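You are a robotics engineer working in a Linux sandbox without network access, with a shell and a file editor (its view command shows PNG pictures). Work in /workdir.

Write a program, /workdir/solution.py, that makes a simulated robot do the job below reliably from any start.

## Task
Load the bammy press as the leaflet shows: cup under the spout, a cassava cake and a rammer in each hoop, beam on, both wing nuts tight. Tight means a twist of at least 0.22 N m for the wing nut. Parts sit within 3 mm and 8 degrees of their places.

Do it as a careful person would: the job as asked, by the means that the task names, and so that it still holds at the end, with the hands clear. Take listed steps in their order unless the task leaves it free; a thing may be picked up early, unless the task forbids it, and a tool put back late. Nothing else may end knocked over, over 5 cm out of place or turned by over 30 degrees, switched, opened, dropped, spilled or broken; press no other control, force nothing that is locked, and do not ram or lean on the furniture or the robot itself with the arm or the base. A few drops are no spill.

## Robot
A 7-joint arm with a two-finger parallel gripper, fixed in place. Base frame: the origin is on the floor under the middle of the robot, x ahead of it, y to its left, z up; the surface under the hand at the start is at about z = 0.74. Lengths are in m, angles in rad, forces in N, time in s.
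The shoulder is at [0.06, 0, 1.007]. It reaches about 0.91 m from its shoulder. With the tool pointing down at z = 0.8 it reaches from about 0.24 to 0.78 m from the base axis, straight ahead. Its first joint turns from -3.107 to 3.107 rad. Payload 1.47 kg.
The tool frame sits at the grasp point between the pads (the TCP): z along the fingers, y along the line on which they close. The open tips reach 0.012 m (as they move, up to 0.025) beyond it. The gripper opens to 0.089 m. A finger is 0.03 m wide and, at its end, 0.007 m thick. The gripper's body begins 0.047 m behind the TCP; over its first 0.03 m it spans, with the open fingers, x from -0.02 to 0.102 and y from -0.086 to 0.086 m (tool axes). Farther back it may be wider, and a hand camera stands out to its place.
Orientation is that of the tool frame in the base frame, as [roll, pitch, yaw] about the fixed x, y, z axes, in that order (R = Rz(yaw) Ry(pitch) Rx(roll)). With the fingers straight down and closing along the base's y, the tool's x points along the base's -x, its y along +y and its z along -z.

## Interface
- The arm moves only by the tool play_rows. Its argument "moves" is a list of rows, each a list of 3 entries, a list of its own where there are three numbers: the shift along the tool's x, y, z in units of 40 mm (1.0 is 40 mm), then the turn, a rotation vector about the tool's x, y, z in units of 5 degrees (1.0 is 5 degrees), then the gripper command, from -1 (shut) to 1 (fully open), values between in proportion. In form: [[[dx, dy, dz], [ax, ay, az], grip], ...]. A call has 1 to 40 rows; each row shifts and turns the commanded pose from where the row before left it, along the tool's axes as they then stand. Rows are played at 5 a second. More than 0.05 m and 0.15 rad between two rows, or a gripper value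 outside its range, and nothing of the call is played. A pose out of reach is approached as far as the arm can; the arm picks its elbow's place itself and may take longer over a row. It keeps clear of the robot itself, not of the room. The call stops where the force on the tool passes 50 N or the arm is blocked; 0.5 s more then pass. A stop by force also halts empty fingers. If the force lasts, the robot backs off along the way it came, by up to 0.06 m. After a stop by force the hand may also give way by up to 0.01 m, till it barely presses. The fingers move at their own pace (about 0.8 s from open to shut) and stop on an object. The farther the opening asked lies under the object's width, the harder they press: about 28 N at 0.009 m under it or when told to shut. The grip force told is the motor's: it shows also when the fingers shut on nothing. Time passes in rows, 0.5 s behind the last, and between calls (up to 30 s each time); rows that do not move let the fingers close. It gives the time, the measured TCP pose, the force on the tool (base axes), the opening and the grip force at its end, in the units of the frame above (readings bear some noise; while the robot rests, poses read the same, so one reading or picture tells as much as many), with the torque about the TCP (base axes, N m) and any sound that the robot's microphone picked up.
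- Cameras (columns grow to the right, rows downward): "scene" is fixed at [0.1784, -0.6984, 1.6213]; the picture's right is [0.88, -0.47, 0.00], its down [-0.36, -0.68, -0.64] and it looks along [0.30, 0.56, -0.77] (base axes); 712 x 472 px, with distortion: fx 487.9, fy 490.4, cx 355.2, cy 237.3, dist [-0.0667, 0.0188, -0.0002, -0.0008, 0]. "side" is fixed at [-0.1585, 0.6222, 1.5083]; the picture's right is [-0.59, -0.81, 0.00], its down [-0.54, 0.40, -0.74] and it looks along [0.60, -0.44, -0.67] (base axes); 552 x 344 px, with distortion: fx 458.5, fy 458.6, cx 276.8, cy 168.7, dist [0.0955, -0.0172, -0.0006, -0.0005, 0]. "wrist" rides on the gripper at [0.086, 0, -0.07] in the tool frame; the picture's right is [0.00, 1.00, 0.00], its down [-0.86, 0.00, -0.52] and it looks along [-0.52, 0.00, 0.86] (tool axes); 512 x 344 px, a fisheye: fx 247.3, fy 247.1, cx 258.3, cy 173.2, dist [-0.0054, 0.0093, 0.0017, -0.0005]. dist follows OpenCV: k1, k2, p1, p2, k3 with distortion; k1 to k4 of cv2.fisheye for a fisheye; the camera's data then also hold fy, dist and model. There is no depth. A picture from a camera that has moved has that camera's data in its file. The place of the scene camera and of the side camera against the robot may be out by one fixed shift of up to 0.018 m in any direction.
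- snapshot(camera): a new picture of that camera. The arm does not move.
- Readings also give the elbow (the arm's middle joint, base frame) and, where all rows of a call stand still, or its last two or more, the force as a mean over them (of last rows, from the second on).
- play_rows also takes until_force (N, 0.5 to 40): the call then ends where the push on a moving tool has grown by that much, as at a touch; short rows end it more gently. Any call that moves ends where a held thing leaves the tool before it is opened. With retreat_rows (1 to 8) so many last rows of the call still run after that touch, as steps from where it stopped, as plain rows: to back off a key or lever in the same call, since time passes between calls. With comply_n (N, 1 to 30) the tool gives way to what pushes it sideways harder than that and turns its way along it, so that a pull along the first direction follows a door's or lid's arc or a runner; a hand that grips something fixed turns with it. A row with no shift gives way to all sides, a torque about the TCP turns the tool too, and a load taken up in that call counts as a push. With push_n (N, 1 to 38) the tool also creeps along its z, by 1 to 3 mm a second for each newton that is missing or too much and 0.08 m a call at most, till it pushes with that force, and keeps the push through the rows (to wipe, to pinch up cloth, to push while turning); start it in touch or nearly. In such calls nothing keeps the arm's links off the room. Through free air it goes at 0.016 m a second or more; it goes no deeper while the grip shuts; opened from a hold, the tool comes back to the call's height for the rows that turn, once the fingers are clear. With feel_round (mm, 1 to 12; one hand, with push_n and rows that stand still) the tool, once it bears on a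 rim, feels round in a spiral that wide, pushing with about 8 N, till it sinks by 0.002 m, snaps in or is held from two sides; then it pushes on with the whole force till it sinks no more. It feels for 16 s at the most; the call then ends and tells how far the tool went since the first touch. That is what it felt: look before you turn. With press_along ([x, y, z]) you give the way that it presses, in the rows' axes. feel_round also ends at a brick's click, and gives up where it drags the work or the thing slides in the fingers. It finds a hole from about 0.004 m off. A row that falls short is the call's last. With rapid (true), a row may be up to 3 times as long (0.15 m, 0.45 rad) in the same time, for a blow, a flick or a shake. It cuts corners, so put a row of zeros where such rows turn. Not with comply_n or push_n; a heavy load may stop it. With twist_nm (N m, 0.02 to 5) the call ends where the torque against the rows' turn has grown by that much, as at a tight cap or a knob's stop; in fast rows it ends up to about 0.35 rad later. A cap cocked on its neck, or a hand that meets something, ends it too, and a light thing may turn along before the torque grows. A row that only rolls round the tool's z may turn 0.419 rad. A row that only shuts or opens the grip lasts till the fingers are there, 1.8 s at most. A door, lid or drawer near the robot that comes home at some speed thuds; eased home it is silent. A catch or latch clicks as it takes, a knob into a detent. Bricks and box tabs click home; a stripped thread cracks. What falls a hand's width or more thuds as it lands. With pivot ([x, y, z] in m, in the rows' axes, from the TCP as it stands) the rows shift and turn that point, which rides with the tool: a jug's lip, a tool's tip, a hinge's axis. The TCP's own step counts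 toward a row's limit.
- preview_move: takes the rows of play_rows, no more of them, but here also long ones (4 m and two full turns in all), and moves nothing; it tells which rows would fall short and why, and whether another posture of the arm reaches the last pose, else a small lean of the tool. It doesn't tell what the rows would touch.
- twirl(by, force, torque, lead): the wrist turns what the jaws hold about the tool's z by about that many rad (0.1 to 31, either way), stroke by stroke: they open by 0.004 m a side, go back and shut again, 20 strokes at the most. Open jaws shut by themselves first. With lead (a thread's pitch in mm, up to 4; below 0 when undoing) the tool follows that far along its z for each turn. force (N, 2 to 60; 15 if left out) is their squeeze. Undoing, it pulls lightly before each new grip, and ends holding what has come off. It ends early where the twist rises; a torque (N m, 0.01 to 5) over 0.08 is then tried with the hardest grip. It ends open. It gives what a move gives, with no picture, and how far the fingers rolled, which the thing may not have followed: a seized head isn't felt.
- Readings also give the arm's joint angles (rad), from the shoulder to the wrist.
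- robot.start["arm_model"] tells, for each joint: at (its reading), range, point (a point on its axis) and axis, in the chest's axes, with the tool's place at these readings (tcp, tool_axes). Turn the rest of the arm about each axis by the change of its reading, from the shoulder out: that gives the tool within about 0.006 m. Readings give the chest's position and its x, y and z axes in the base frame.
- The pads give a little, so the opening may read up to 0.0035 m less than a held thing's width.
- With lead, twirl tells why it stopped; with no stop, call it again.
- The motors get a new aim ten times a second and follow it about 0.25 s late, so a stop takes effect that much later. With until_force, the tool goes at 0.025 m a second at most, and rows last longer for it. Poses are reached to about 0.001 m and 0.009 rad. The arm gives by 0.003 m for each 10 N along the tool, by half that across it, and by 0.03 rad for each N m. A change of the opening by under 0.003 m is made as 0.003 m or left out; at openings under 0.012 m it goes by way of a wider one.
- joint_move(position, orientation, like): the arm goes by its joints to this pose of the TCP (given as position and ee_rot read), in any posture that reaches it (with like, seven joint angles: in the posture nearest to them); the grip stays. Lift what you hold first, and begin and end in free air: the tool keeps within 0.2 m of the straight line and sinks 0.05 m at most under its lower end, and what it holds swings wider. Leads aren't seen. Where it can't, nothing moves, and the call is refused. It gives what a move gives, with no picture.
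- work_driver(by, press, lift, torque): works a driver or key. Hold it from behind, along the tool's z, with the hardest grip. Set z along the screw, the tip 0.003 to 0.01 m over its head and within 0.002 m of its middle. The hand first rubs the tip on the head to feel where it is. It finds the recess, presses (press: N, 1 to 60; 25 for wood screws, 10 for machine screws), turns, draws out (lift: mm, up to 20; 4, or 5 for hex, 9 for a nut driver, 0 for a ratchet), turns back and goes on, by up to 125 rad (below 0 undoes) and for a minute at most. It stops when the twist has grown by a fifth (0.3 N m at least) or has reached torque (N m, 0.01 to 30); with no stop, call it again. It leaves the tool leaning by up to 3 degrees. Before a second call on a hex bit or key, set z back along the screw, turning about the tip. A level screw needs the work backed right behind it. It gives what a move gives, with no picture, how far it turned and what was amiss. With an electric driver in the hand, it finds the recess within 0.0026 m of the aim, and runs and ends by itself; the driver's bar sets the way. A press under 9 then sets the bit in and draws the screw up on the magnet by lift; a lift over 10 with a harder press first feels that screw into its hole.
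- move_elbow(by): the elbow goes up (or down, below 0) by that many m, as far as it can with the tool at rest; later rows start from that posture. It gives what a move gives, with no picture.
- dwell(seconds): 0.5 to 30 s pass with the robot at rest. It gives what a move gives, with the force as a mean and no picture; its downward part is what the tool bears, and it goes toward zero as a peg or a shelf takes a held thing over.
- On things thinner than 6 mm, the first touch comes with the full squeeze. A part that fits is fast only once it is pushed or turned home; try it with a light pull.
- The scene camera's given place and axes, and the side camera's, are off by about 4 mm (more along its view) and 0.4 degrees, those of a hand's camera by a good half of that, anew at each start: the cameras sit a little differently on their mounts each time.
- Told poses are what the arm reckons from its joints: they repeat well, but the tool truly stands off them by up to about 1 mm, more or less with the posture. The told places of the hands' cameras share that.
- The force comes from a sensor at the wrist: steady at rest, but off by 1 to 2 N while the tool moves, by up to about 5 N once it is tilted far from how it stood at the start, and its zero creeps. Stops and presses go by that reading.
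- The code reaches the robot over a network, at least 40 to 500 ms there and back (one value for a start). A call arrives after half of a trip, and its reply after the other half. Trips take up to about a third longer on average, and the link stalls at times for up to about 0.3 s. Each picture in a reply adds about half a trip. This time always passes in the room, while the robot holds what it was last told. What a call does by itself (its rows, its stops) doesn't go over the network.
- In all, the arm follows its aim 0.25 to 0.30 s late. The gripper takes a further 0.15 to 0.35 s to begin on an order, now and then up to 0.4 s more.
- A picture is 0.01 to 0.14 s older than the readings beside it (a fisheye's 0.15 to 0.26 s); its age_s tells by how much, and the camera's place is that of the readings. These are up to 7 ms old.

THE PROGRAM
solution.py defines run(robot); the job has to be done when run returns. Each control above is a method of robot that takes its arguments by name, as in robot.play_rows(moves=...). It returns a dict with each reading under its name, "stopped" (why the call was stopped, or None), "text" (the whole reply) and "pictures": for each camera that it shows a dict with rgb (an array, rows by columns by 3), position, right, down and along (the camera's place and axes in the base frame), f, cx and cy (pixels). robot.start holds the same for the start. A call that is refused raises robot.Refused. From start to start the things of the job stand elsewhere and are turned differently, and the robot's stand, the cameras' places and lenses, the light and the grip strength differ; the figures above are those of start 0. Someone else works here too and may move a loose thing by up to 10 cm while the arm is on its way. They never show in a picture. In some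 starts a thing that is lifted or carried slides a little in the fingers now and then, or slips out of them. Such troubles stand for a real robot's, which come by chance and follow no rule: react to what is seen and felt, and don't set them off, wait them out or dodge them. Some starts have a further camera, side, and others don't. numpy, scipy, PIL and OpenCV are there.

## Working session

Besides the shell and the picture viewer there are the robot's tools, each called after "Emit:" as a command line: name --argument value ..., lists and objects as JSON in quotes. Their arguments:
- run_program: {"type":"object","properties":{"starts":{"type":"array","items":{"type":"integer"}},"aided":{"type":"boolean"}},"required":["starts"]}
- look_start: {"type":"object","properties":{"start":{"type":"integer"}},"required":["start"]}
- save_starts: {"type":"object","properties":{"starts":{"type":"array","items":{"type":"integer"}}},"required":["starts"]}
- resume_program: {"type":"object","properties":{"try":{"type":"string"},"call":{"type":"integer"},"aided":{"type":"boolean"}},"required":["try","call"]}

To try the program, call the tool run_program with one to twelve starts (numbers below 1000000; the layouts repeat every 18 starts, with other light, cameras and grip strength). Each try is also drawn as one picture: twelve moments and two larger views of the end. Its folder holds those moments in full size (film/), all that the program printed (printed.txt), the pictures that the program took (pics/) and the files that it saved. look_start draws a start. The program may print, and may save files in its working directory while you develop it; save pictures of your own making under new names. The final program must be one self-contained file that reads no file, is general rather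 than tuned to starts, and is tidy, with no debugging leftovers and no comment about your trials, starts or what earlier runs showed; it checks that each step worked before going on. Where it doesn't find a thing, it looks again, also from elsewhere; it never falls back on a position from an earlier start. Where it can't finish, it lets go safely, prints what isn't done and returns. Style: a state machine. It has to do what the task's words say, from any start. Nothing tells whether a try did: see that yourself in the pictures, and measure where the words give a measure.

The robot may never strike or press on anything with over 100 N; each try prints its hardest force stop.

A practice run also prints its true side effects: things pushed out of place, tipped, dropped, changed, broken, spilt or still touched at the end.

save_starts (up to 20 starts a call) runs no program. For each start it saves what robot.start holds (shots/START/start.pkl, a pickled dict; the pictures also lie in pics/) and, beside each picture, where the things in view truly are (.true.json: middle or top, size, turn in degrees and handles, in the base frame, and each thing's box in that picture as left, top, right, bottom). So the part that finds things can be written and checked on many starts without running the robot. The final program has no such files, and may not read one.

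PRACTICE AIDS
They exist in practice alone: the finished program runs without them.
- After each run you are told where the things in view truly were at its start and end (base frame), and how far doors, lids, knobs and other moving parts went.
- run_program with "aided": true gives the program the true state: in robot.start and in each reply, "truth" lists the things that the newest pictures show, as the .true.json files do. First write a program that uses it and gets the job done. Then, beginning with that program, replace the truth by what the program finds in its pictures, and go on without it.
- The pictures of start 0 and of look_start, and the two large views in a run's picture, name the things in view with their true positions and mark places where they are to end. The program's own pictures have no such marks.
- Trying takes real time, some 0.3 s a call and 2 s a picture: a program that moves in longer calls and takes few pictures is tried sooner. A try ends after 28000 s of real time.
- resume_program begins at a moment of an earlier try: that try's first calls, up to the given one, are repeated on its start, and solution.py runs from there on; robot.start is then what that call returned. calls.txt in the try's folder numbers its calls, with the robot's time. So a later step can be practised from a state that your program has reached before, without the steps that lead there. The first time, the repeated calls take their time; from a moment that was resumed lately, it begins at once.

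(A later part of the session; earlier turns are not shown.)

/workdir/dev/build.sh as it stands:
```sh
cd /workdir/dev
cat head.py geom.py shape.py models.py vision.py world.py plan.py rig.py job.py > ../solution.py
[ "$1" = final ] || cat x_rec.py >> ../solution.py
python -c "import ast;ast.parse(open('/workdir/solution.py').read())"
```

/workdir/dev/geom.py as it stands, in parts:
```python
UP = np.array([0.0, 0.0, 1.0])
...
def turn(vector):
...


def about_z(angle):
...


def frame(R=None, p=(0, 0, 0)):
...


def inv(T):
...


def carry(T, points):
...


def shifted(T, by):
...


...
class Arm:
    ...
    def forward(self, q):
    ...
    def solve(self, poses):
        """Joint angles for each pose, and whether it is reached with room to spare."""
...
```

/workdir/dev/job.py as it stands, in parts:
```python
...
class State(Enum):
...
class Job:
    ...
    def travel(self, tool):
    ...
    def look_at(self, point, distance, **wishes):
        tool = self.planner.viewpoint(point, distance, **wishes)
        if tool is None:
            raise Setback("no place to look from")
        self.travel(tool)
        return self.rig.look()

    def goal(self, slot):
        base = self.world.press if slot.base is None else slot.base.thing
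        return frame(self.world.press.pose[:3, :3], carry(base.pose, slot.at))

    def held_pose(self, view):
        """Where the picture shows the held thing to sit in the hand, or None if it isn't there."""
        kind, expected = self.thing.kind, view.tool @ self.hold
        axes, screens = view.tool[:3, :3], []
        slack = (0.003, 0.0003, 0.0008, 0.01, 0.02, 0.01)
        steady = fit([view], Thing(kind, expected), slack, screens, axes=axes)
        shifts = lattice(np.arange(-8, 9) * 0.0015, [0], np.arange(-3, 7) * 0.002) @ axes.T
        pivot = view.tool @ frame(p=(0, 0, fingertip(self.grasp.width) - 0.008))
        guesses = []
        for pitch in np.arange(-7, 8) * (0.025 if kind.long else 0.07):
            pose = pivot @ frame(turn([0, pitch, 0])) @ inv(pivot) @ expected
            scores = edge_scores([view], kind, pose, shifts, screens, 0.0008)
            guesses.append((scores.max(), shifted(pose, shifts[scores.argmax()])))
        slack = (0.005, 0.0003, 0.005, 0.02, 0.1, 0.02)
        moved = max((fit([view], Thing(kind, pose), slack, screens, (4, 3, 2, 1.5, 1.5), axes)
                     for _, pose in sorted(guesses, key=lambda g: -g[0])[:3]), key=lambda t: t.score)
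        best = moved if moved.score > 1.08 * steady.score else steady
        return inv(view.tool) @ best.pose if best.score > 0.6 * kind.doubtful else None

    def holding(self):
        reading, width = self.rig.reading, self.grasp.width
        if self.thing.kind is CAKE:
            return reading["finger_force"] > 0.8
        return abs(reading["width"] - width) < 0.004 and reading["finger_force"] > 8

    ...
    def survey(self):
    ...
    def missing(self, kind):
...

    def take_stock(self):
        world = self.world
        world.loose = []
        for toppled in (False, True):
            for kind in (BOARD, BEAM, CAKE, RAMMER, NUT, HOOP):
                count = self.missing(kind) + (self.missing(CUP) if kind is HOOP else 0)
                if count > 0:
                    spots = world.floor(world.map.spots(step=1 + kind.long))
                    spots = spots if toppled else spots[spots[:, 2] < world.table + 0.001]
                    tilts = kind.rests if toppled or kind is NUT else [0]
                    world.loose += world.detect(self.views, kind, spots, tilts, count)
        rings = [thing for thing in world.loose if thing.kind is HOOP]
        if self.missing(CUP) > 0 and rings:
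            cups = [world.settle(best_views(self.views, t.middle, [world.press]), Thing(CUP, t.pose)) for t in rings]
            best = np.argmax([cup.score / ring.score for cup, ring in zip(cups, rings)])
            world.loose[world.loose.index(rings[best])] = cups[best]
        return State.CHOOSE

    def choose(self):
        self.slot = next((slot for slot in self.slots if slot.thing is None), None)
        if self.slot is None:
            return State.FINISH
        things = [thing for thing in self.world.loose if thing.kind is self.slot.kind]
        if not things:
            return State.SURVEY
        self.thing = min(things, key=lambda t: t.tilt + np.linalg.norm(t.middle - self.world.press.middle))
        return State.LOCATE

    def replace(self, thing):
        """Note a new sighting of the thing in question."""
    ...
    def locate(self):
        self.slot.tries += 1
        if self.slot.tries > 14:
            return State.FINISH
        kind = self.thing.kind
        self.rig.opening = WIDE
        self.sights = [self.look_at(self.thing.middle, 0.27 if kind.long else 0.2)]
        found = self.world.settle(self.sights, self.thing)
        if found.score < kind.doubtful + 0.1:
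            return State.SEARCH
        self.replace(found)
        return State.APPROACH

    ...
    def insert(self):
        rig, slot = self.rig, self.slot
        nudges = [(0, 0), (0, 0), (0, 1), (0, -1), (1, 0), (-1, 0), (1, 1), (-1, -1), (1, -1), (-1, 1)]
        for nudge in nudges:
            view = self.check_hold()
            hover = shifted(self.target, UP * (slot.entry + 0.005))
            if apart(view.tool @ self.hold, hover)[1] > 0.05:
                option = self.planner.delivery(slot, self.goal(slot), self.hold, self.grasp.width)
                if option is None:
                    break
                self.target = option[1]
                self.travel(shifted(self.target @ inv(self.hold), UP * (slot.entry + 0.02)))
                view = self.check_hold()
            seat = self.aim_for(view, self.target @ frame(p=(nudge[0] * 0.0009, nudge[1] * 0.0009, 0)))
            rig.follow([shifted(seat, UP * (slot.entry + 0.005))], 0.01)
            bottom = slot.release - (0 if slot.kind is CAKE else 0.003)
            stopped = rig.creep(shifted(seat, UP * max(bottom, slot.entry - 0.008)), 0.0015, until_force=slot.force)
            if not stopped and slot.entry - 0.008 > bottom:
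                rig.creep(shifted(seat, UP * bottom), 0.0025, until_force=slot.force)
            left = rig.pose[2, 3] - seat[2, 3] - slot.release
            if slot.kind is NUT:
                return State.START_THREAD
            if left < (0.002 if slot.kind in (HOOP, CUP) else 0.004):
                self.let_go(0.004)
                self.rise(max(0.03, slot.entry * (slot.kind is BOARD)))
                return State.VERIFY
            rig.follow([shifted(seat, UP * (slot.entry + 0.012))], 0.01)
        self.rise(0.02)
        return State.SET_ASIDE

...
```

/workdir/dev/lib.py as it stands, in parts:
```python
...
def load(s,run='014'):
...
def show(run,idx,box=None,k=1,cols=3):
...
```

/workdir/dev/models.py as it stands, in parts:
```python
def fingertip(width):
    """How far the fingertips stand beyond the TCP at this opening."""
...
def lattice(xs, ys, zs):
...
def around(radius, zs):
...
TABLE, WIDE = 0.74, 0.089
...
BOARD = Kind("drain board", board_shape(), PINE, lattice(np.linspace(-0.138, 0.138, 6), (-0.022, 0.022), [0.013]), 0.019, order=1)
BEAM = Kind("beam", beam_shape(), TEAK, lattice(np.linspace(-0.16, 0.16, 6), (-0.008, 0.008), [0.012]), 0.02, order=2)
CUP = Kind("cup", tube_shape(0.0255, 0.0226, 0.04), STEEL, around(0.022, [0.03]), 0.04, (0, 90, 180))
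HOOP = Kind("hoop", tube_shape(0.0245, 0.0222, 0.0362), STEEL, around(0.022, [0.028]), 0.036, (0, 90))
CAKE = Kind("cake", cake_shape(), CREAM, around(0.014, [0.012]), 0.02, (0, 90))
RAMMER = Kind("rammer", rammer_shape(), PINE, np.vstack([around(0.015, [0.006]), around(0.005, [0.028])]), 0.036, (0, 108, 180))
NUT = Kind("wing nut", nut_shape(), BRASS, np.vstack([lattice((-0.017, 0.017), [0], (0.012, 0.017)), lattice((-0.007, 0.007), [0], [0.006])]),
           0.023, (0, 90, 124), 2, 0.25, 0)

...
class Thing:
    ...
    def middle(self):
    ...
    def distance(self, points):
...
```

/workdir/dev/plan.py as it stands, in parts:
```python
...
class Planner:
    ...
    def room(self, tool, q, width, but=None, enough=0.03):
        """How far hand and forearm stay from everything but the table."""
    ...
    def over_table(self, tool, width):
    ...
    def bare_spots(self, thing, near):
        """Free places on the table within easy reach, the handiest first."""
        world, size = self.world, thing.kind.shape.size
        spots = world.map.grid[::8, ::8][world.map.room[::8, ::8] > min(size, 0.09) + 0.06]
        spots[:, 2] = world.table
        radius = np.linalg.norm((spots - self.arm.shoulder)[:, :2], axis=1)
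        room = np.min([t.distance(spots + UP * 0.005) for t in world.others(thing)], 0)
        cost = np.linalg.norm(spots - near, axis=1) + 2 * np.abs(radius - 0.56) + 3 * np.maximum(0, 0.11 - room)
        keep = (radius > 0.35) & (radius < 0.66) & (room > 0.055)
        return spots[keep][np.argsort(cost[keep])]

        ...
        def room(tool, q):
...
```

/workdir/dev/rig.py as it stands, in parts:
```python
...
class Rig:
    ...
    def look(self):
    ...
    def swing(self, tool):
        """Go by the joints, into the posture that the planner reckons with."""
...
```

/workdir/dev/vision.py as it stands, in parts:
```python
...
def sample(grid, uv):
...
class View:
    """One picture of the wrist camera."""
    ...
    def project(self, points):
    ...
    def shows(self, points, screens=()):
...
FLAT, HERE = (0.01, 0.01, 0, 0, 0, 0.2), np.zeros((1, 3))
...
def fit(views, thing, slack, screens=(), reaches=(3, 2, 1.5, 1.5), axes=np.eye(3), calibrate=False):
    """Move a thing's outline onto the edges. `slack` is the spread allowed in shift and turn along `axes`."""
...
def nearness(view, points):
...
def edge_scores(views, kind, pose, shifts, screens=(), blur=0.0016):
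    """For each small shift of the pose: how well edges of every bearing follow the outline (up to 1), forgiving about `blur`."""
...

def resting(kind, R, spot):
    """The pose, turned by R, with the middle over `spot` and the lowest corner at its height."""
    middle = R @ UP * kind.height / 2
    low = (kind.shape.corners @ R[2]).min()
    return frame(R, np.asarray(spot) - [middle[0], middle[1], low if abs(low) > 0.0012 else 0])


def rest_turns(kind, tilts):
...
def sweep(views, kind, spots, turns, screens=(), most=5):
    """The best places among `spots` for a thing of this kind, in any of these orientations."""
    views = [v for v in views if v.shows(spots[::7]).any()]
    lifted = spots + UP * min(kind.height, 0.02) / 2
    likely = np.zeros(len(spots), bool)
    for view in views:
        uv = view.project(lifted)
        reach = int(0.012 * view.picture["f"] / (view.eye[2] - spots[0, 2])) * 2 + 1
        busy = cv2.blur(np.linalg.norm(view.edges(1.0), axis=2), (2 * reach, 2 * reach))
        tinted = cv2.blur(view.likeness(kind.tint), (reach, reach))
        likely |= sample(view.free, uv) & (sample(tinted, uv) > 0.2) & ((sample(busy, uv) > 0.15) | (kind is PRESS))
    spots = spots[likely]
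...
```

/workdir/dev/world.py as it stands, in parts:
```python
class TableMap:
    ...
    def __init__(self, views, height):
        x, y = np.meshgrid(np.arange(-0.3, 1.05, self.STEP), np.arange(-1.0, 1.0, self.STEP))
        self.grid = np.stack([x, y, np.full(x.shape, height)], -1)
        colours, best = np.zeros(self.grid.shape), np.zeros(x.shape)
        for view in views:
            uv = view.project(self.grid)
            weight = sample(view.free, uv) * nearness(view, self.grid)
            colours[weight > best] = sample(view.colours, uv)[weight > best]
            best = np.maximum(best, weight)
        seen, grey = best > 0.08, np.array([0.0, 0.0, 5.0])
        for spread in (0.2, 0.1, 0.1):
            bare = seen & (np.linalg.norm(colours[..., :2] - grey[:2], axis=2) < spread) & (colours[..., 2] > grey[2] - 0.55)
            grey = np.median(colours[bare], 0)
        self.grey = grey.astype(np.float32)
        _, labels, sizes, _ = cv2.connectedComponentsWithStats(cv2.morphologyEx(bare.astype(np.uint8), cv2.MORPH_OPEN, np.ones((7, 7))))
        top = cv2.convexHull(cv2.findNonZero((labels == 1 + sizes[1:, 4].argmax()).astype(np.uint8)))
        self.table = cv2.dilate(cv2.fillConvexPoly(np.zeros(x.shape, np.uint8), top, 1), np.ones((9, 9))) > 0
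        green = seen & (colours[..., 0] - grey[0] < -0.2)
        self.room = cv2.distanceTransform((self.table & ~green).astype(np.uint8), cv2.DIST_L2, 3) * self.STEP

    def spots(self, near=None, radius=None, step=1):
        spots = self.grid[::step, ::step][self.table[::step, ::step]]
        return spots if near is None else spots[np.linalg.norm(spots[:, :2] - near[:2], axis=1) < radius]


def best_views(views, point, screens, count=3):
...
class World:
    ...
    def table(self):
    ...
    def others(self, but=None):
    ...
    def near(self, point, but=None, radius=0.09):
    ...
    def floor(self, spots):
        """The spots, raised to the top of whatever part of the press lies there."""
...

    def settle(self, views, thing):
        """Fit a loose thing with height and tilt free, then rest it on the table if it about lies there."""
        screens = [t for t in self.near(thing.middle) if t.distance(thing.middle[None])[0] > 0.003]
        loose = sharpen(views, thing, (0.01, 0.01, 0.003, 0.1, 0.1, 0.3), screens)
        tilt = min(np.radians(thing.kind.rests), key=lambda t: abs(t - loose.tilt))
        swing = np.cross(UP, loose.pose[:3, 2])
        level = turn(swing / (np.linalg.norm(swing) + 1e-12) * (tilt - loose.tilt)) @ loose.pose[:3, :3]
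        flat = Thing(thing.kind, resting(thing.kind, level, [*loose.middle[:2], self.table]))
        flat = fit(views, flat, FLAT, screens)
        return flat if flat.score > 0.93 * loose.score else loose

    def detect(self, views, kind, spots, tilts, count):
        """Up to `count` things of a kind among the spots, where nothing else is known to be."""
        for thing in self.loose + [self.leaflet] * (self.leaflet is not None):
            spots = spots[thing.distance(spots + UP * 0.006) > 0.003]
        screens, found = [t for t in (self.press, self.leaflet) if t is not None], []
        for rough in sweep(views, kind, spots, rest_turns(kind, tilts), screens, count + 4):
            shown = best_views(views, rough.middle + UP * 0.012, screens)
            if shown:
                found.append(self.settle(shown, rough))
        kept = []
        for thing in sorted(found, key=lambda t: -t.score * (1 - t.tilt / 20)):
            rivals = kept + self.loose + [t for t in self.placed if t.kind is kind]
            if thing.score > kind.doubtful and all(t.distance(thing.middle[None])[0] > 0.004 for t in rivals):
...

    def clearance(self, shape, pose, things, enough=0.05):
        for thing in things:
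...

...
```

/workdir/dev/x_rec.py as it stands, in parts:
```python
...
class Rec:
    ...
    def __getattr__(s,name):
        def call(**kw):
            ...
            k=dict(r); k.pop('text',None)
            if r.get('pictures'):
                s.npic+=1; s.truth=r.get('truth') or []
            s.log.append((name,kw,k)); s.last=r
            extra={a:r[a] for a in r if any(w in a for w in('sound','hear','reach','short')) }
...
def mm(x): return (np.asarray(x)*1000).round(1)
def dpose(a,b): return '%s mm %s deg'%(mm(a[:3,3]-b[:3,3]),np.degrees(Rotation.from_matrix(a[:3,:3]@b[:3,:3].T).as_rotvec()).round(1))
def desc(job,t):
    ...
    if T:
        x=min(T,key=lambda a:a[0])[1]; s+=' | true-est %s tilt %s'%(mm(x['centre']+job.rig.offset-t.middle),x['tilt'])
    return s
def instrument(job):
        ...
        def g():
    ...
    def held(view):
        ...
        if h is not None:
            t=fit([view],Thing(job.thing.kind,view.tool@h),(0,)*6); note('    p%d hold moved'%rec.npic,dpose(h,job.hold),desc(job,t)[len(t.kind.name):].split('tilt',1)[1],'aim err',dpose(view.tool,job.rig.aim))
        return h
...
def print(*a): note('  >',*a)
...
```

```bash
cd /workdir/dev; cat > ed.py <<'E'
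def sub(f,a,b):
    f='/workdir/dev/'+f; s=open(f).read(); assert s.count(a)==1,(f,s.count(a),a); open(f,'w').write(s.replace(a,b))
def between(f,a,z,b):
    f='/workdir/dev/'+f; s=open(f).read(); assert s.count(a)==1,(f,s.count(a),a); i=s.index(a); j=s.index(z,i+1) if z else len(s); open(f,'w').write(s[:i]+b+s[j:])
E
python - <<'E'
from ed import *
sub('models.py','STEEL, around(0.022, [0.028]), 0.036','STEEL, around(0.0233, [0.036]), 0.036')
sub('vision.py','def resting(kind, R, spot):','''def blue_rim(views, thing):
    """How much bluer a tube's rim is than both grey and what lies next to it."""
    blues = []
    for view in views:
        inner, rim, outer = (sample(view.colours, view.project(carry(thing.pose, around(radius, [thing.kind.height]))))[:, 1]
                             for radius in (0.018, 0.0237, 0.03))
        blues += list(np.minimum(view.camera.grey[1], (inner + outer) / 2) - rim)
    return np.percentile(blues, 65)


def resting(kind, R, spot):''')
between('world.py','        return flat if flat.score > 0.93','    def clearance','''        best = flat if flat.score > 0.93 * loose.score else loose
        if best.kind is CUP:
            best.score *= 0.7 if best.tilt > 2.6 else np.clip(blue_rim(views, best) / 0.07, 0.3, 1)
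        elif best.kind is HOOP:
            best.score *= np.clip(2 - blue_rim(views, best) / 0.06, 0.3, 1)
        elif best.kind is BOARD:
            ways = [best.pose, best.pose @ frame(about_z(np.pi))]
            best.pose = max(ways, key=lambda pose: edge_scores(views, BOARD, pose, HERE, screens, 0)[0])
        return best

    def detect(self, views, kind, spots, tilts, count, but=None):
        """Up to `count` things of a kind among the spots, where nothing else is known to be."""
        known = [t for t in self.loose + self.placed if t is not but and (t in self.loose or t.kind is kind)]
        for thing in known + [self.leaflet]:
            spots = spots[thing.distance(spots + UP * 0.006) > 0.003]
        screens, found = [self.press, self.leaflet], []
        for tilt in tilts:
            for rough in sweep(views, kind, spots, rest_turns(kind, [tilt]), screens, count + 2):
                shown = best_views(views, rough.middle + UP * 0.012, screens)
                if shown:
                    found.append(self.settle(shown, rough, but))
        kept = []
        for thing in sorted(found, key=lambda t: -t.score * (1 - t.tilt / 25)):
            if thing.score > kind.doubtful and all(t.distance(thing.middle[None])[0] > 0.004 for t in kept + known):
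                kept.append(thing)
        return kept[:count]

''')
sub('world.py','def settle(self, views, thing):','def settle(self, views, thing, but=None):')
sub('world.py','self.near(thing.middle) if','self.near(thing.middle, but) if')
sub('vision.py','''    views = [v for v in views if v.shows(spots[::7]).any()]
''','''    views = [v for v in views if v.shows(spots).any()]
''')
between('job.py','    def held_pose','    def holding','''    def held_pose(self, view):
        """Where the picture shows the held thing to sit in the hand, or None if it isn't there."""
        kind, expected, axes = self.thing.kind, view.tool @ self.hold, view.tool[:3, :3]
        steady = fit([view], Thing(kind, expected), (0.002, 0.0002, 0.0003, 0.0005, 0.003, 0.001), axes=axes)
        shifts = lattice(np.arange(-8, 9) * 0.0015, [0], np.arange(-3, 8) * 0.002) @ axes.T
        pivot = view.tool @ frame(p=(0, 0, fingertip(self.grasp.width) - 0.008))
        guesses = []
        for pitch in np.arange(-7, 8) * (0.025 if kind.long else 0.07):
            pose = pivot @ frame(turn([0, pitch, 0])) @ inv(pivot) @ expected
            scores = edge_scores([view], kind, pose, shifts, (), 0.0008)
            guesses.append((scores.max(), shifted(pose, shifts[scores.argmax()])))
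        slid = max((fit([view], Thing(kind, pose), (0.005, 0.0002, 0.005, 0.0005, 0.1, 0.001), (), (4, 3, 2, 1.5, 1.5), axes)
                    for _, pose in sorted(guesses, key=lambda g: -g[0])[:3]), key=lambda t: t.edges)
        best = slid if slid.edges > steady.edges + 0.06 else steady
        return inv(view.tool) @ best.pose if best.edges > 0.25 else None

''')
between('job.py','        for toppled in (False, True):','    def choose','''        for toppled in (False, True):
            for kind in (BOARD, BEAM, CAKE, RAMMER, NUT, CUP, HOOP):
                if self.missing(kind) > 0:
                    spots = world.floor(world.map.spots(step=1 + kind.long))
                    spots = spots if toppled else spots[spots[:, 2] < world.table + 0.001]
                    tilts = kind.rests if toppled or kind is NUT else [0]
                    world.loose += world.detect(self.views, kind, spots, tilts, self.missing(kind))
        return State.CHOOSE

''')
sub('job.py','''        found = self.world.settle(self.sights, self.thing)
        if found.score < kind.doubtful + 0.1:
''','''        finds = [self.world.settle(self.sights, self.thing)]
        if not kind.long:
            spots = self.world.floor(self.world.map.spots(self.thing.middle, 0.02))
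            finds += self.world.detect(self.sights, kind, spots, kind.rests, 1, self.thing)
        found = max(finds, key=lambda t: t.score * (1 - t.tilt / 25))
        if found.score < kind.doubtful + 0.1:
''')
sub('job.py','''        self.travel(tool)
        return self.rig.look()
''','''        self.travel(tool)
        self.right_elbow()
        return self.rig.look()

    def right_elbow(self):
        """Bring the elbow back on top, where the planner reckons with it."""
        rig = self.rig
        now = np.array(rig.reading["joint angles"])
        if abs(now[2]) > 0.25:
            qs = np.linspace(now, rig.arm.solve(rig.aim)[0][0], 12)
            if all(min(self.planner.room(tool, q, WIDE), self.planner.over_table(tool, WIDE)) > 0.02
                   for tool, q in zip(rig.arm.forward(qs)[0], qs)):
                rig.swing(rig.aim)
''')
sub('job.py','if left < (0.002 if','if left < (0.0025 if')
sub('x_rec.py',"desc(job,t)[len(t.kind.name):].split('tilt',1)[1],'aim err',dpose(view.tool,job.rig.aim))","'e%.2f'%t.edges,desc(job,t)[len(t.kind.name):].split('tilt',1)[1])")
sub('x_rec.py',"dpose(h,job.hold),","dpose(h,job.hold),")
sub('x_rec.py',"mm(x['centre']+job.rig.offset-t.middle)","mm(x['centre']+job.rig.offset-t.middle-(t.pose[:3,1]*-0.0145 if t.kind is BOARD else 0))")
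sub('x_rec.py',"""            if r.get('pictures'):
                s.npic+=1; s.truth=r.get('truth') or []
""","""            if r.get('pictures'): s.npic+=1
            s.truth=r.get('truth') or s.truth
""")
E
python x_s15.py; for s in "0 1 2 3" "4 5 6 7 8"; do python x_stock.py $s & done; wait
```

```text
['cup [641. -50. 760.] tilt 0 0.49']
['cup [675.  95. 760.] tilt 0 0.42']
['hoop [613. 103. 758.] tilt 0 0.53', 'hoop [509. 221. 758.] tilt 0 0.51', 'hoop [456.   0. 776.] tilt 96 0.30']
['hoop [548.   1. 831.] tilt 8 0.70']
['hoop [548.   2. 832.] tilt 9 0.64']
['hoop [549.   2. 834.] tilt 9 0.53']
0 7s 24s 14 ard0.48 eam0.80 ake0.86 ake0.85 ake0.82 mer0.61 mer0.60 mer0.59 nut0.34 nut0.33 cup0.57 oop0.54 oop0.53 oop0.51 leaf [-0.03  0.16] 0.59
1 8s 27s 14 ard0.51 eam0.87 ake0.82 ake0.79 ake0.76 mer0.69 mer0.65 mer0.65 nut0.45 nut0.40 cup0.74 oop0.54 oop0.50 oop0.42 leaf [0.074 0.188] 0.46
2 7s 29s 14 ard0.44 eam0.80 ake0.78 ake0.72 ake0.71 mer0.64 mer0.61 mer0.59 nut0.43 nut0.43 cup0.53 oop0.60 oop0.57 oop0.44 leaf [0.002 0.192] 0.72
3 8s 21s 14 ard0.45 eam0.79 ake0.71 ake0.68 ake0.60 mer0.61 mer0.53 mer0.50 nut0.32 nut0.31 cup0.55 oop0.54 oop0.49 oop0.40 leaf [0.082 0.208] 0.48
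4 8s 22s 14 ard0.48 eam0.71 ake0.78 ake0.69 ake0.67 mer0.59 mer0.58 mer0.53 nut0.36 nut0.33 cup0.63 oop0.62 oop0.54 oop0.51 leaf [0.078 0.184] 0.51
5 7s 122s 11 ard0.47(WRONG drain board) eam0.83 ake0.78 mer0.66 mer0.65 mer0.58 nut0.34 nut0.27 cup0.51 oop0.61 oop0.44 leaf [-0.034  0.192] 0.60
6 8s 16s 14 ard0.41 eam0.82 ake0.78 ake0.74 ake0.68 mer0.53 mer0.50 mer0.47 nut0.47 nut0.41 cup0.58 oop0.64 oop0.50 oop0.39 leaf [0.022 0.208] 0.52
7 8s 123s 14 ard0.50 eam0.86 ake0.76 ake0.76 ake0.74 mer0.70 mer0.64 mer0.59 nut0.38 nut0.38 oop0.64 oop0.56 oop0.55 cup0.52 leaf [0.03 0.16] 0.64
8 9s 109s 14 ard0.45 eam0.82 ake0.73 ake0.73 ake0.73 mer0.62 mer0.55 mer0.53 nut0.39 nut0.38 oop0.63 oop0.62 oop0.52 cup0.52 leaf [0.082 0.2  ] 0.66
```

```bash
cd /workdir/dev; cat > x_t.py <<'E'
from lib import *
class Fake:
    Refused=KeyError
ims=[]
for s in (5,7,8):
    L,T=load(s); f=Fake(); f.start=pickle.load(open(f'/workdir/shots/{s}/start.pkl','rb')); job=Job(f); it=iter(L[1:])
    job.rig.jaws=job.rig.swing=lambda *a:None; job.rig.look=lambda:View(next(it)['pic'],0.089,job.rig.camera)
    job.survey(); w=job.world
    if s==5:
        m=w.map; col=np.zeros(m.grid.shape,np.uint8); best=np.zeros(m.grid.shape[:2])
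        for v in job.views:
            uv=v.project(m.grid); wt=sample(v.free,uv)*nearness(v,m.grid); col[wt>best]=sample(v.picture['rgb'],uv)[wt>best][:,::-1]; best=np.maximum(best,wt)
        col[cv2.morphologyEx(m.table.astype(np.uint8),cv2.MORPH_GRADIENT,np.ones((2,2),np.uint8))>0]=(255,0,255)
        cv2.imwrite('../v/a.png',cv2.resize(col.transpose(1,0,2)[::-1,::-1],None,fx=2,fy=2))
    else:
        F=sweep(job.views,CUP,w.map.spots(),rest_turns(CUP,[0]),most=12); print([((t.middle[:2]*1000).round().tolist(),round(t.score,2)) for t in F],[t['centre'] for t in T if 'cup' in t['name']])
E
python x_t.py
```

```text
[([528.0, 432.0], np.float64(0.54)), ([580.0, 12.0], np.float64(0.54)), ([288.0, 340.0], np.float64(0.53)), ([352.0, -264.0], np.float64(0.49)), ([676.0, 184.0], np.float64(0.38)), ([548.0, 260.0], np.float64(0.26)), ([736.0, 264.0], np.float64(0.25)), ([396.0, -476.0], np.float64(0.23)), ([288.0, 356.0], np.float64(0.2)), ([236.0, -340.0], np.float64(0.16)), ([604.0, -156.0], np.float64(0.16)), ([512.0, 432.0], np.float64(0.15))] [[0.35, -0.263, 0.76]]
[([232.0, 796.0], np.float64(0.61)), ([244.0, 532.0], np.float64(0.48)), ([292.0, 604.0], np.float64(0.48)), ([292.0, 292.0], np.float64(0.47)), ([148.0, 792.0], np.float64(0.28)), ([-16.0, 628.0], np.float64(0.28)), ([364.0, 632.0], np.float64(0.26)), ([292.0, 308.0], np.float64(0.17)), ([720.0, 264.0], np.float64(0.16)), ([368.0, 616.0], np.float64(0.15)), ([136.0, 804.0], np.float64(0.15)), ([0.0, 628.0], np.float64(0.14))] [[0.292, 0.297, 0.76]]
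```

View /workdir/v/a.png

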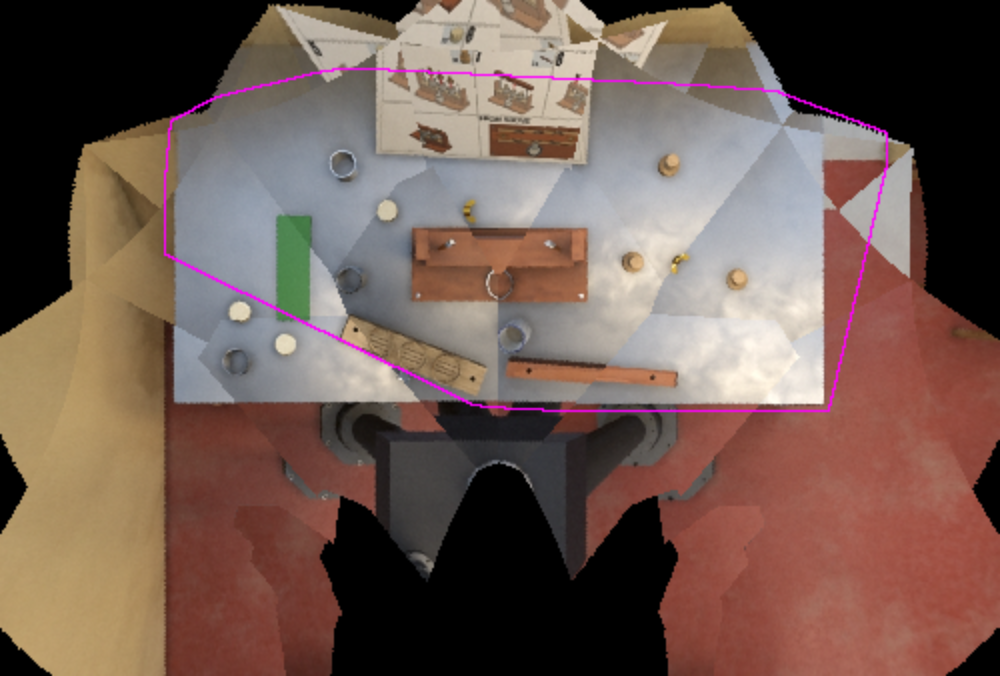

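```bash
cd /workdir/dev; python - <<'E'
from ed import *
between('world.py','        _, labels, sizes, _','    def spots','''        greyish = seen & (np.linalg.norm(colours[..., :2] - grey[:2], axis=2) < 0.16) & (colours[..., 2] > grey[2] - 0.7)
        top = cv2.convexHull(cv2.findNonZero(cv2.morphologyEx(greyish.astype(np.uint8), cv2.MORPH_OPEN, np.ones((13, 13)))))
        self.table = cv2.dilate(cv2.fillConvexPoly(np.zeros(x.shape, np.uint8), top, 1), np.ones((9, 9))) > 0
        mat = seen & (colours[..., 0] - grey[0] < -0.2)
        self.off_mat = cv2.distanceTransform((~mat).astype(np.uint8), cv2.DIST_L2, 3) * self.STEP
        self.firm = np.zeros(x.shape, bool)

    def vouch(self, things):
        """Between things that stand on the table there is table."""
        cells = [(thing.middle - self.grid[0, 0])[:2] / self.STEP for thing in things]
        hull = cv2.convexHull(np.rint(cells).astype(np.int32))
        self.firm |= cv2.fillConvexPoly(np.zeros(self.firm.shape, np.uint8), hull, 1) > 0

''')
sub('world.py','screens, count + 2)','screens, count + 4)')
sub('plan.py','spots = world.map.grid[::8, ::8][world.map.room[::8, ::8] > min(size, 0.09) + 0.06]','spots = world.map.grid[::6, ::6][(world.map.firm & (world.map.off_mat > size + 0.025))[::6, ::6]]')
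sub('job.py','''self.missing(kind))
        return State.CHOOSE''','''self.missing(kind))
        world.map.vouch([thing for thing in world.others() if thing.score > 0.4])
        return State.CHOOSE''')
sub('x_stock.py','e<0.018','e<0.02')
E
for s in "0 1 2 3" "4 5 6 7 8"; do python x_stock.py $s & done; wait; sh build.sh
```

```text
0 8s 29s 14 ard0.48 eam0.80 ake0.86 ake0.85 ake0.82 mer0.61 mer0.60 mer0.59 nut0.34 nut0.33 cup0.57 oop0.54 oop0.53 oop0.51 leaf [-0.03  0.16] 0.59
1 8s 31s 14 ard0.51 eam0.87 ake0.82 ake0.79 ake0.76 mer0.69 mer0.65 mer0.65 nut0.45 nut0.40 cup0.74 oop0.54 oop0.50 oop0.42 leaf [0.074 0.188] 0.46
2 7s 25s 14 ard0.44 eam0.80 ake0.78 ake0.72 ake0.71 mer0.64 mer0.61 mer0.59 nut0.43 nut0.43 cup0.53 oop0.60 oop0.57 oop0.44 leaf [0.002 0.192] 0.72
3 7s 24s 14 ard0.45 eam0.79 ake0.71 ake0.68 ake0.60 mer0.61 mer0.53 mer0.50 nut0.32 nut0.31 cup0.55 oop0.54 oop0.49 oop0.40 leaf [0.082 0.208] 0.48
4 9s 29s 14 ard0.48 eam0.71 ake0.78 ake0.69 ake0.67 mer0.59 mer0.58 mer0.53 nut0.36 nut0.33 cup0.63 oop0.62 oop0.54 oop0.51 leaf [0.078 0.184] 0.51
5 8s 28s 14 ard0.47 eam0.83 ake0.80 ake0.78 ake0.77 mer0.66 mer0.65 mer0.58 nut0.34 nut0.27 cup0.51 oop0.61 oop0.46 oop0.44 leaf [-0.034  0.192] 0.60
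6 7s 25s 14 ard0.41 eam0.82 ake0.78 ake0.74 ake0.68 mer0.53 mer0.50 mer0.47 nut0.47 nut0.41 cup0.58 oop0.64 oop0.50 oop0.39 leaf [0.022 0.208] 0.52
7 8s 32s 14 ard0.50 eam0.86 ake0.76 ake0.76 ake0.74 mer0.70 mer0.64 mer0.59 nut0.38 nut0.38 cup0.52 oop0.64 oop0.56 oop0.56 leaf [0.03 0.16] 0.64
8 8s 17s 14 ard0.45 eam0.82 ake0.73 ake0.73 ake0.73 mer0.62 mer0.55 mer0.53 nut0.39 nut0.38 cup0.52 oop0.63 oop0.62 oop0.52 leaf [0.082 0.2  ] 0.66
```

```bash
cd /workdir/dev; python - <<'E'
from ed import *
sub('models.py','(0, 90, 124), 2, 0.25, 0)','(0, 90, 124), 2, 0.2, 0)')
sub('job.py','if self.slot.tries > 14:\n            return State.FINISH\n        kind','if self.slot.tries > 7:\n            return State.FINISH\n        kind')
E
sh build.sh
```

```text
(no output)
```

Emit:
run_program --starts '[1,2]' --aided true

```text
start 1: the program ran to its end; ended at 281 s after 135 calls; force stops 0; side effects: none; picture: runs/016_start1/film.png
truly, at the start (base frame, m): enamel drip cup middle [0.572, -0.177, 0.76], turned 170.0 degrees; drain board middle [0.264, 0.21, 0.749], turned -84.0 degrees; press beam middle [0.31, -0.163, 0.75], turned -85.0 degrees; steel hoop middle [0.441, 0.314, 0.758], turned -41.0 degrees; cassava cake middle [0.483, 0.553, 0.75], turned -172.0 degrees; wooden rammer middle [0.608, -0.086, 0.758], turned -4.0 degrees; steel hoop middle [0.556, 0.363, 0.758], turned -27.0 degrees; cassava cake middle [0.246, 0.427, 0.75], turned 80.0 degrees; wooden rammer middle [0.416, -0.19, 0.758], turned 46.0 degrees; steel hoop middle [0.366, 0.203, 0.758], turned -169.0 degrees; cassava cake middle [0.324, 0.567, 0.75], turned -68.0 degrees; wooden rammer middle [0.575, -0.288, 0.758], turned 178.0 degrees; wing nut middle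 [0.672, -0.284, 0.749], turned -104.0 degrees; wing nut middle [0.673, -0.375, 0.749], turned -135.0 degrees; leaflet middle [0.77, -0.029, 0.873], turned -92.0 degrees
truly, at the end (base frame, m): enamel drip cup middle [0.588, -0.206, 0.76], turned 139.0 degrees; drain board middle [0.264, 0.21, 0.749], turned -84.0 degrees; press beam middle [0.31, -0.163, 0.75], turned -85.0 degrees; steel hoop middle [0.441, 0.314, 0.758], turned -41.0 degrees; cassava cake middle [0.483, 0.553, 0.75], turned -172.0 degrees; wooden rammer middle [0.608, -0.086, 0.758], turned -4.0 degrees; steel hoop middle [0.556, 0.363, 0.758], turned -27.0 degrees; cassava cake middle [0.246, 0.427, 0.75], turned 80.0 degrees; wooden rammer middle [0.416, -0.19, 0.758], turned 46.0 degrees; steel hoop middle [0.366, 0.203, 0.758], turned -169.0 degrees; cassava cake middle [0.324, 0.567, 0.75], turned -68.0 degrees; wooden rammer middle [0.575, -0.288, 0.758], turned 178.0 degrees; wing nut middle [0.672, -0.284, 0.749], turned -104.0 degrees; wing nut middle [0.673, -0.375, 0.749], turned -135.0 degrees; leaflet middle [0.77, -0.029, 0.873], turned -92.0 degrees
['  > not done: cup, drain board, hoop, hoop, hoop, cake, cake, cake, rammer, rammer, rammer, beam, wing nut, wing nut']

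start 2: the program ran to its end; ended at 1190 s after 569 calls; force stops 0; side effects: none; picture: runs/016_start2/film.png
truly, at the start (base frame, m): enamel drip cup middle [0.392, 0.206, 0.76], turned -89.0 degrees; drain board middle [0.225, 0.345, 0.749], turned -47.0 degrees; press beam middle [0.676, 0.196, 0.75], turned -131.0 degrees; steel hoop middle [0.305, 0.608, 0.758], turned -86.0 degrees; cassava cake middle [0.013, 0.558, 0.75], turned 163.0 degrees; wooden rammer middle [0.486, 0.004, 0.758], turned -58.0 degrees; steel hoop middle [0.469, 0.563, 0.758], turned -144.0 degrees; cassava cake middle [0.19, 0.501, 0.75], turned -47.0 degrees; wooden rammer middle [0.69, 0.048, 0.758], turned -131.0 degrees; steel hoop middle [0.108, 0.509, 0.758], turned 44.0 degrees; cassava cake middle [0.101, 0.775, 0.75], turned 29.0 degrees; wooden rammer middle [0.5, 0.113, 0.758], turned 148.0 degrees; wing nut middle [0.751, 0.149, 0.749], turned -60.0 degrees; wing nut middle [0.584, 0.418, 0.749], turned 107.0 degrees; green cutting mat middle [0.141, 0.651, 0.742], turned -45.0 degrees
truly, at the end (base frame, m): enamel drip cup middle [0.411, 0.341, 0.772], turned -76.0 degrees; drain board middle [0.446, 0.375, 0.807], turned -45.0 degrees; press beam middle [0.676, 0.196, 0.75], turned -131.0 degrees; steel hoop middle [0.408, 0.435, 0.83], turned -176.0 degrees; cassava cake middle [0.458, 0.385, 0.842], turned 124.0 degrees; wooden rammer middle [0.486, 0.004, 0.758], turned -58.0 degrees; steel hoop middle [0.457, 0.386, 0.83], turned 169.0 degrees; cassava cake middle [0.459, 0.387, 0.822], turned -80.0 degrees; wooden rammer middle [0.69, 0.048, 0.758], turned -131.0 degrees; steel hoop middle [0.507, 0.336, 0.83], turned 70.0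 degrees; cassava cake middle [0.408, 0.436, 0.822], turned 1.0 degrees; wooden rammer middle [0.5, 0.113, 0.758], turned 148.0 degrees; wing nut middle [0.751, 0.149, 0.749], turned -60.0 degrees; wing nut middle [0.584, 0.418, 0.749], turned 107.0 degrees; leaflet middle [0.657, 0.583, 0.873], turned -46.0 degrees
['  > not done: cake, rammer, rammer, rammer, beam, wing nut, wing nut']
```

```bash
cd /workdir; cut -c1-190 runs/016_start1/trace.txt | grep -v 'locate->APP\|  > .* in place' | head -120
```

```text
0 p11 survey->CALIBRATE 10s 
34 p18 calibrate->TAKE_STOCK 1s press [495.6  48.1 738.8] sc 0.58 mount [ 0.4 -0.9  0.1] mm [-0.2  0.1  0.1] deg offset [ 0.9 -1.  -0.5] leaflet [ 76.3 188.6   1.2] mm [ 0.   0.  -2.2] deg 0
57 p18 take_stock->CHOOSE 43s oard:0.51 beam:0.87 cake:0.81 cake:0.79 cake:0.76 mmer:0.70 mmer:0.67 mmer:0.66  nut:0.42/90  nut:0.39/90 cup:0.68 hoop:0.55/4 hoop:0.49 hoop:0.38
61 p20 approach->SEARCH 1s cup [ 572.2 -179.5  757. ] tilt 0 sc 0.82 | true-est [-79.2  12.5   2.5] tilt 0 style (-10, 0) cost 0.8 direct True
64 p23 search->LOCATE 13s cup [ 492.5 -167.5  758.8] tilt 0 sc 0.52 | true-est [0.4 0.6 0.7] tilt 0
78 p25 approach->TAKE 3s cup [ 492.5 -167.6  758.8] tilt 0 sc 0.57 | true-est [0.4 0.7 0.7] tilt 0 style (-10, 0) cost 1.0 direct True
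    p26 hold moved [0.1 0.  0.1] mm [-0. -0.  0.] deg e0.71  0 sc 0.71 | true-est [0.8 1.  0.3] tilt 0
81 p26 take->BRING 0s w 0.0508 f 27.7
88 p26 bring !! no free way
  > bring: no free way
88 p26 recover->SET_ASIDE 0s 
89 p26 set_aside->LOCATE 0s 
97 p28 approach->TAKE 2s cup [ 515.8 -207.7  758.8] tilt 0 sc 0.67 | true-est [1.1 0.8 0.6] tilt 0 style (0, 0) cost 0.0 direct True
    p29 hold moved [-0.6  0.1  0.2] mm [ 0. -0. -0.] deg e0.77  0 sc 0.77 | true-est [1.1 1.1 0.8] tilt 0
100 p29 take->BRING 0s w 0.0508 f 27.7
107 p29 bring !! no free way
  > bring: no free way
107 p29 recover->SET_ASIDE 0s 
108 p29 set_aside->LOCATE 0s 
116 p31 approach->TAKE 3s cup [ 564.2 -207.7  758.2] tilt 0 sc 0.57 | true-est [0.6 1.  1.2] tilt 0 style (0, 0) cost 0.0 direct True
    p32 hold moved [-0.5  0.1  0. ] mm [-0.  -0.1 -0. ] deg e0.77  0 sc 0.77 | true-est [1.2 0.8 0.9] tilt 0
119 p32 take->BRING 0s w 0.0496 f 27.4
126 p32 bring !! no free way
  > bring: no free way
126 p32 recover->SET_ASIDE 0s 
127 p32 set_aside->LOCATE 0s 
132 p32 locate->FINISH 0s cup [ 588.3 -208.3  758.8] tilt 0 sc 0.00 | true-est [0.6 1.5 0.6] tilt 0
  > not done: cup, drain board, hoop, hoop, hoop, cake, cake, cake, rammer, rammer, rammer, beam, wing nut, wing nut
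132 p33 finish->DONE 0s 
```

```bash
cd /workdir; cut -c1-170 runs/016_start2/trace.txt | grep -v 'locate->APP\|  > .* in place' | head -85
```

```text
0 p11 survey->CALIBRATE 8s 
34 p18 calibrate->TAKE_STOCK 1s press [456.2 386.9 740. ] sc 0.57 mount [-1.7 -0.  -4. ] mm [ 0.   0.3 -0.1] deg offset [ 0.6  0.6 -0.5] leaflet [  3.3 191.6   0. ] mm [ 
56 p18 take_stock->CHOOSE 44s oard:0.47 beam:0.87 cake:0.81 cake:0.75 cake:0.67 mmer:0.66 mmer:0.63 mmer:0.63  nut:0.44/90  nut:0.43/90 cup:0.58 hoop:0.74 hoop:0.61 hoop:
56 p19 locate->SEARCH 0s cup [391.7 207.5 760. ] tilt 0 sc 0.58 | true-est [-44.  -56.9  -0.5] tilt 0
59 p22 search->LOCATE 14s cup [347.  152.2 760. ] tilt 0 sc 0.59 | true-est [ 0.7 -1.5 -0.5] tilt 0
75 p24 approach->TAKE 1s cup [346.9 151.9 760. ] tilt 0 sc 0.68 | true-est [ 0.7 -1.2 -0.5] tilt 0 style (0, 0) cost 0.0 direct True
    p25 hold moved [-0.  -0.1  0.2] mm [ 0. -0.  0.] deg e0.69  0 sc 0.69 | true-est [ 0.9 -0.7 -0.2] tilt 0
78 p25 take->BRING 0s w 0.0507 f 21.9
    p26 hold moved [-0.1 -0.   0.1] mm [ 0. -0.  0.] deg e0.70  0 sc 0.69 | true-est [ 1.  -0.5 -0.5] tilt 0
86 p26 insert->VERIFY 0s 
93 p27 verify->CHOOSE 0s cup [411.7 342.3 771.9] tilt 0 sc 0.81 | true-est [-0.1 -0.7 -0.4] tilt 0 off goal [ 0.7  0.7 -0. ]
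99 p29 approach->TAKE 0s drain board [236.1 356.1 749.5] tilt 0 sc 0.64 | true-est [ 0.1 -0.6 -1. ] tilt 0 style (0, 0) cost 0.3 direct True
    p30 hold moved [ 0.8 -0.1  0.3] mm [-0.   0.1  0. ] deg e0.77  0 sc 0.76 | true-est [ 1.1 -0.9 -0.6] tilt 0
102 p30 take->BRING 0s w 0.0581 f 22.2
    p31 hold moved [ 0.  -0.   0.1] mm [-0.   0.1  0. ] deg e0.77  0 sc 0.75 | true-est [ 1.1 -1.  -0.5] tilt 0
    stop {'until_force': 8} short by 2.6 F [0.0, -0.6, 0.2] M [0.15, 0.18, 0.16]
110 p31 insert->VERIFY 0s 
117 p32 verify->CHOOSE 0s drain board [456.6 387.  807.5] tilt 0 sc 0.46 | true-est [ 0.3 -1.2 -1. ] tilt 0 off goal [0.4 0.1 0. ]
123 p34 approach->TAKE 2s hoop [468.8 564.8 758. ] tilt 0 sc 0.75 | true-est [ 0.9 -1.2 -0.5] tilt 0 style (0, 0) cost 0.2 direct True
    p35 hold moved [-0.  -0.2  0.1] mm [-0.  -0.1 -0. ] deg e0.87  0 sc 0.86 | true-est [ 1.  -0.5 -0.2] tilt 0
126 p35 take->BRING 0s w 0.0479 f 21.7
    p36 hold moved [ 0.1 -0.1 -0.1] mm [ 0.  -0.1 -0. ] deg e0.66  0 sc 0.66 | true-est [ 0.3 -1.3  0.2] tilt 0
    stop {'until_force': 5.0} short by 3.1 F [0.2, 0.0, 0.9] M [-0.02, 0.01, 0.02]
134 p36 insert->VERIFY 0s 
140 p37 verify->CHOOSE 0s hoop [457.2 387.1 830. ] tilt 0 sc 0.80 | true-est [ 0.5 -0.5 -0.4] tilt 0 off goal [ 0.5  0.1 -0. ]
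146 p39 approach->TAKE 2s hoop [304.3 608.9 758. ] tilt 0 sc 0.46 | true-est [ 1.3 -0.3 -0.4] tilt 0 style (0, 0) cost 0.0 direct True
    p40 hold moved [ 0.1 -0.1  0.2] mm [ 0.  -0.1  0. ] deg e0.84  0 sc 0.83 | true-est [ 1.  -0.5 -0.2] tilt 0
149 p40 take->BRING 0s w 0.049 f 21.7
    p41 hold moved [-1.  -0.   2.5] mm [ 0.  1. -0.] deg e0.67  1 sc 0.65 | true-est [ 2.2 -1.3  2.9] tilt 0
    stop {'until_force': 5.0} short by -0.3 F [-0.2, 0.5, -0.7] M [-0.07, -0.04, 0.02]
157 p41 insert->VERIFY 0s 
163 p42 verify->CHOOSE 0s hoop [408.5 436.4 830. ] tilt 0 sc 0.66 | true-est [ 0.2 -0.8 -0.4] tilt 0 off goal [ 1.1 -0.4  0. ]
169 p44 approach->TAKE 2s hoop [107.4 509.5 758. ] tilt 0 sc 0.54 | true-est [ 1.3  0.  -0.3] tilt 0 style (0, 0) cost 0.0 direct True
    p45 hold moved [ 0.4 -0.1  0.2] mm [ 0.  -0.1 -0. ] deg e0.85  0 sc 0.84 | true-est [ 1.2 -0.8 -0. ] tilt 0
172 p45 take->BRING 0s w 0.0479 f 21.8
    p46 hold moved [ 0.1 -0.1 -0. ] mm [ 0.  -0.1  0. ] deg e0.76  0 sc 0.72 | true-est [ 0.5 -1.3  0.1] tilt 0
180 p46 insert->VERIFY 0s 
186 p47 verify->CHOOSE 0s hoop [507.  337.7 830. ] tilt 0 sc 0.63 | true-est [ 0.7 -1.1 -0.4] tilt 0 off goal [1.1 0.4 0. ]
192 p49 approach->TAKE 2s cake [190.  501.7 750. ] tilt 0 sc 0.71 | true-est [ 0.7 -0.1 -0.4] tilt 0 style (0, 0) cost 0.0 direct True
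    p50 hold moved [-0.2  0.   0. ] mm [ 0.  0. -0.] deg e0.40  1 sc 0.39 | true-est [ 0.7 -0.9 -0.6] tilt 0
195 p50 take->BRING 0s w 0.0367 f 2.5
    p51 hold moved [-7.2 -0.   3.9] mm [  0.  -31.4   0. ] deg e0.57  31 sc 0.56 | true-est [1.8 0.  4.8] tilt 1
    p52 hold moved [ 7.8 -0.1 -5.9] mm [-0.   2.6  0. ] deg e0.72  3 sc 0.71 | true-est [-2.2 -3.1 -4.2] tilt 32
    stop {'until_force': 2} short by 8.0 F [0.0, 0.9, 0.0] M [-0.11, 0.03, -0.02]
    p53 hold moved [ 7.8 -0.1 -6.5] mm [ 0.  -0.3  0. ] deg e0.75  0 sc 0.74 | true-est [ -5.1  -6.1 -13.4] tilt 29
203 p53 insert !! stopped in row 2: the held thing left the tool; the commanded pose is now the measured one
  > insert: stopped in row 2: the held thing left the tool; the commanded pose is now the measured one
214 p53 recover->SEARCH 0s 
217 p56 search->SURVEY 4s cake [457.  387.  863.1] tilt 0 sc 0.00 | true-est [  1.7  -0.4 -41.5] tilt 0
226 p67 survey->TAKE_STOCK 0s 
260 p67 take_stock->CHOOSE 36s beam:0.83 cake:0.65 cake:0.63 mmer:0.66 mmer:0.64 mmer:0.59  nut:0.43/109  nut:0.38/90 cake:0.51/4
260 p68 locate->SEARCH 0s cake [456.9 385.  851.1] tilt 4 sc 0.51 | true-est [  1.6   1.7 -29.6] tilt 0
264 p71 search->SURVEY 4s cake [456.9 385.  851.1] tilt 4 sc 0.51 | true-est [  1.6   1.7 -29.6] tilt 0
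274 p82 survey->TAKE_STOCK 0s 
308 p82 take_stock->CHOOSE 35s beam:0.85 cake:0.72 cake:0.65 mmer:0.65 mmer:0.63 mmer:0.57  nut:0.41/90  nut:0.36/90 cake:0.46/5
312 p84 approach->SEARCH 1s cake [457.  386.2 863.2] tilt 1 sc 0.63 | true-est [  1.5   0.5 -41.9] tilt 0 style (0, 0) cost 0.0 direct True
315 p87 search->SURVEY 3s cake [457.  386.2 863.2] tilt 1 sc 0.63 | true-est [  1.6   0.5 -41.7] tilt 0
325 p98 survey->TAKE_STOCK 0s 
359 p98 take_stock->CHOOSE 33s beam:0.87 cake:0.74 cake:0.73 mmer:0.64 mmer:0.62 mmer:0.62  nut:0.44/90  nut:0.43/90
363 p100 approach->TAKE 1s cake [ 12.3 558.9 750. ] tilt 0 sc 0.66 | true-est [ 1.4 -0.1 -0.6] tilt 0 style (0, 0) cost 0.0 direct True
366 p101 take !! the cake is not in the hand as it should be
  > take: the cake is not in the hand as it should be
374 p101 recover->SET_ASIDE 0s 
    stop {'until_force': 3} short by 0.5 F [0.8, 0.5, 0.0] M [-0.06, 0.11, 0.02]
375 p101 set_aside->LOCATE 0s 
383 p103 approach->TAKE 1s cake [ 59.4 512.5 750. ] tilt 0 sc 0.66 | true-est [ 1.3  0.3 -0.6] tilt 0 style (0, 0) cost 0.0 direct True
    p104 hold moved [0.7 0.  0.1] mm [-0.  0.  0.] deg e0.45  0 sc 0.45 | true-est [ 1.1 -1.  -0.8] tilt 0
386 p104 take->BRING 0s w 0.0371 f 1.7
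    p105 hold moved [-0.1 -0.   0. ] mm [-0.  0.  0.] deg e0.51  0 sc 0.50 | true-est [ 0.1 -1.5 -0.9] tilt 0
394 p105 insert->VERIFY 0s 
400 p106 verify->CHOOSE 0s cake [458.9 386.  822. ] tilt 0 sc 0.36 | true-est [-0.2  0.6 -0.5] tilt 0 off goal [ 1.7 -1.1  0. ]
407 p108 approach->TAKE 1s cake [100.7 775.7 750. ] tilt 0 sc 0.63 | true-est [ 1.1 -0.1 -0.4] tilt 0 style (20, 0) cost 1.7 direct True
    p109 hold moved [ 0.1 -0.   0. ] mm [ 0. -0.  0.] deg e0.56  0 sc 0.56 | true-est [ 1.  -0.4 -0.4] tilt 0
410 p109 take->BRING 0s w 0.0371 f 2.3
    p110 hold moved [-0. -0. -0.] mm [0. 0. 0.] deg e0.57  0 sc 0.54 | true-est [ 0.7 -0.6 -0.8] tilt 0
    stop {'until_force': 2} short by 2.7 F [0.0, 0.5, 0.1] M [-0.06, 0.04, 0.03]
418 p110 insert->VERIFY 0s 
424 p111 verify->CHOOSE 0s cake [407.6 437.5 822. ] tilt 0 sc 0.50 | true-est [ 1.2 -1.  -0.4] tilt 0 off goal [-0.9  1.2  0. ]
427 p111 choose->SURVEY 0s 
427 p111 survey !! the arm fell short
  > survey: the arm fell short
429 p111 recover->SEARCH 0s 
431 p114 search->LOCATE 3s cake [405.1 440.4 856.2] tilt 2 sc 0.35 | true-est [  3.7  -3.8 -34.7] tilt 0
445 p116 approach->TAKE 3s cake [413.9 437.4 853. ] tilt 6 sc 0.31 | true-est [ -5.2  -0.8 -31.5] tilt 0 style (0, 0) cost 2.4 direct True
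448 p116 take !! the fingers missed the cake
```

```bash
cd /workdir/dev; python -c "
from lib import *
show('016_start2',[50,51,52,53,101,104,105,109,110,106,111,68],(190,110,330,270),2.5,4)"
```

```text
(no output)
```

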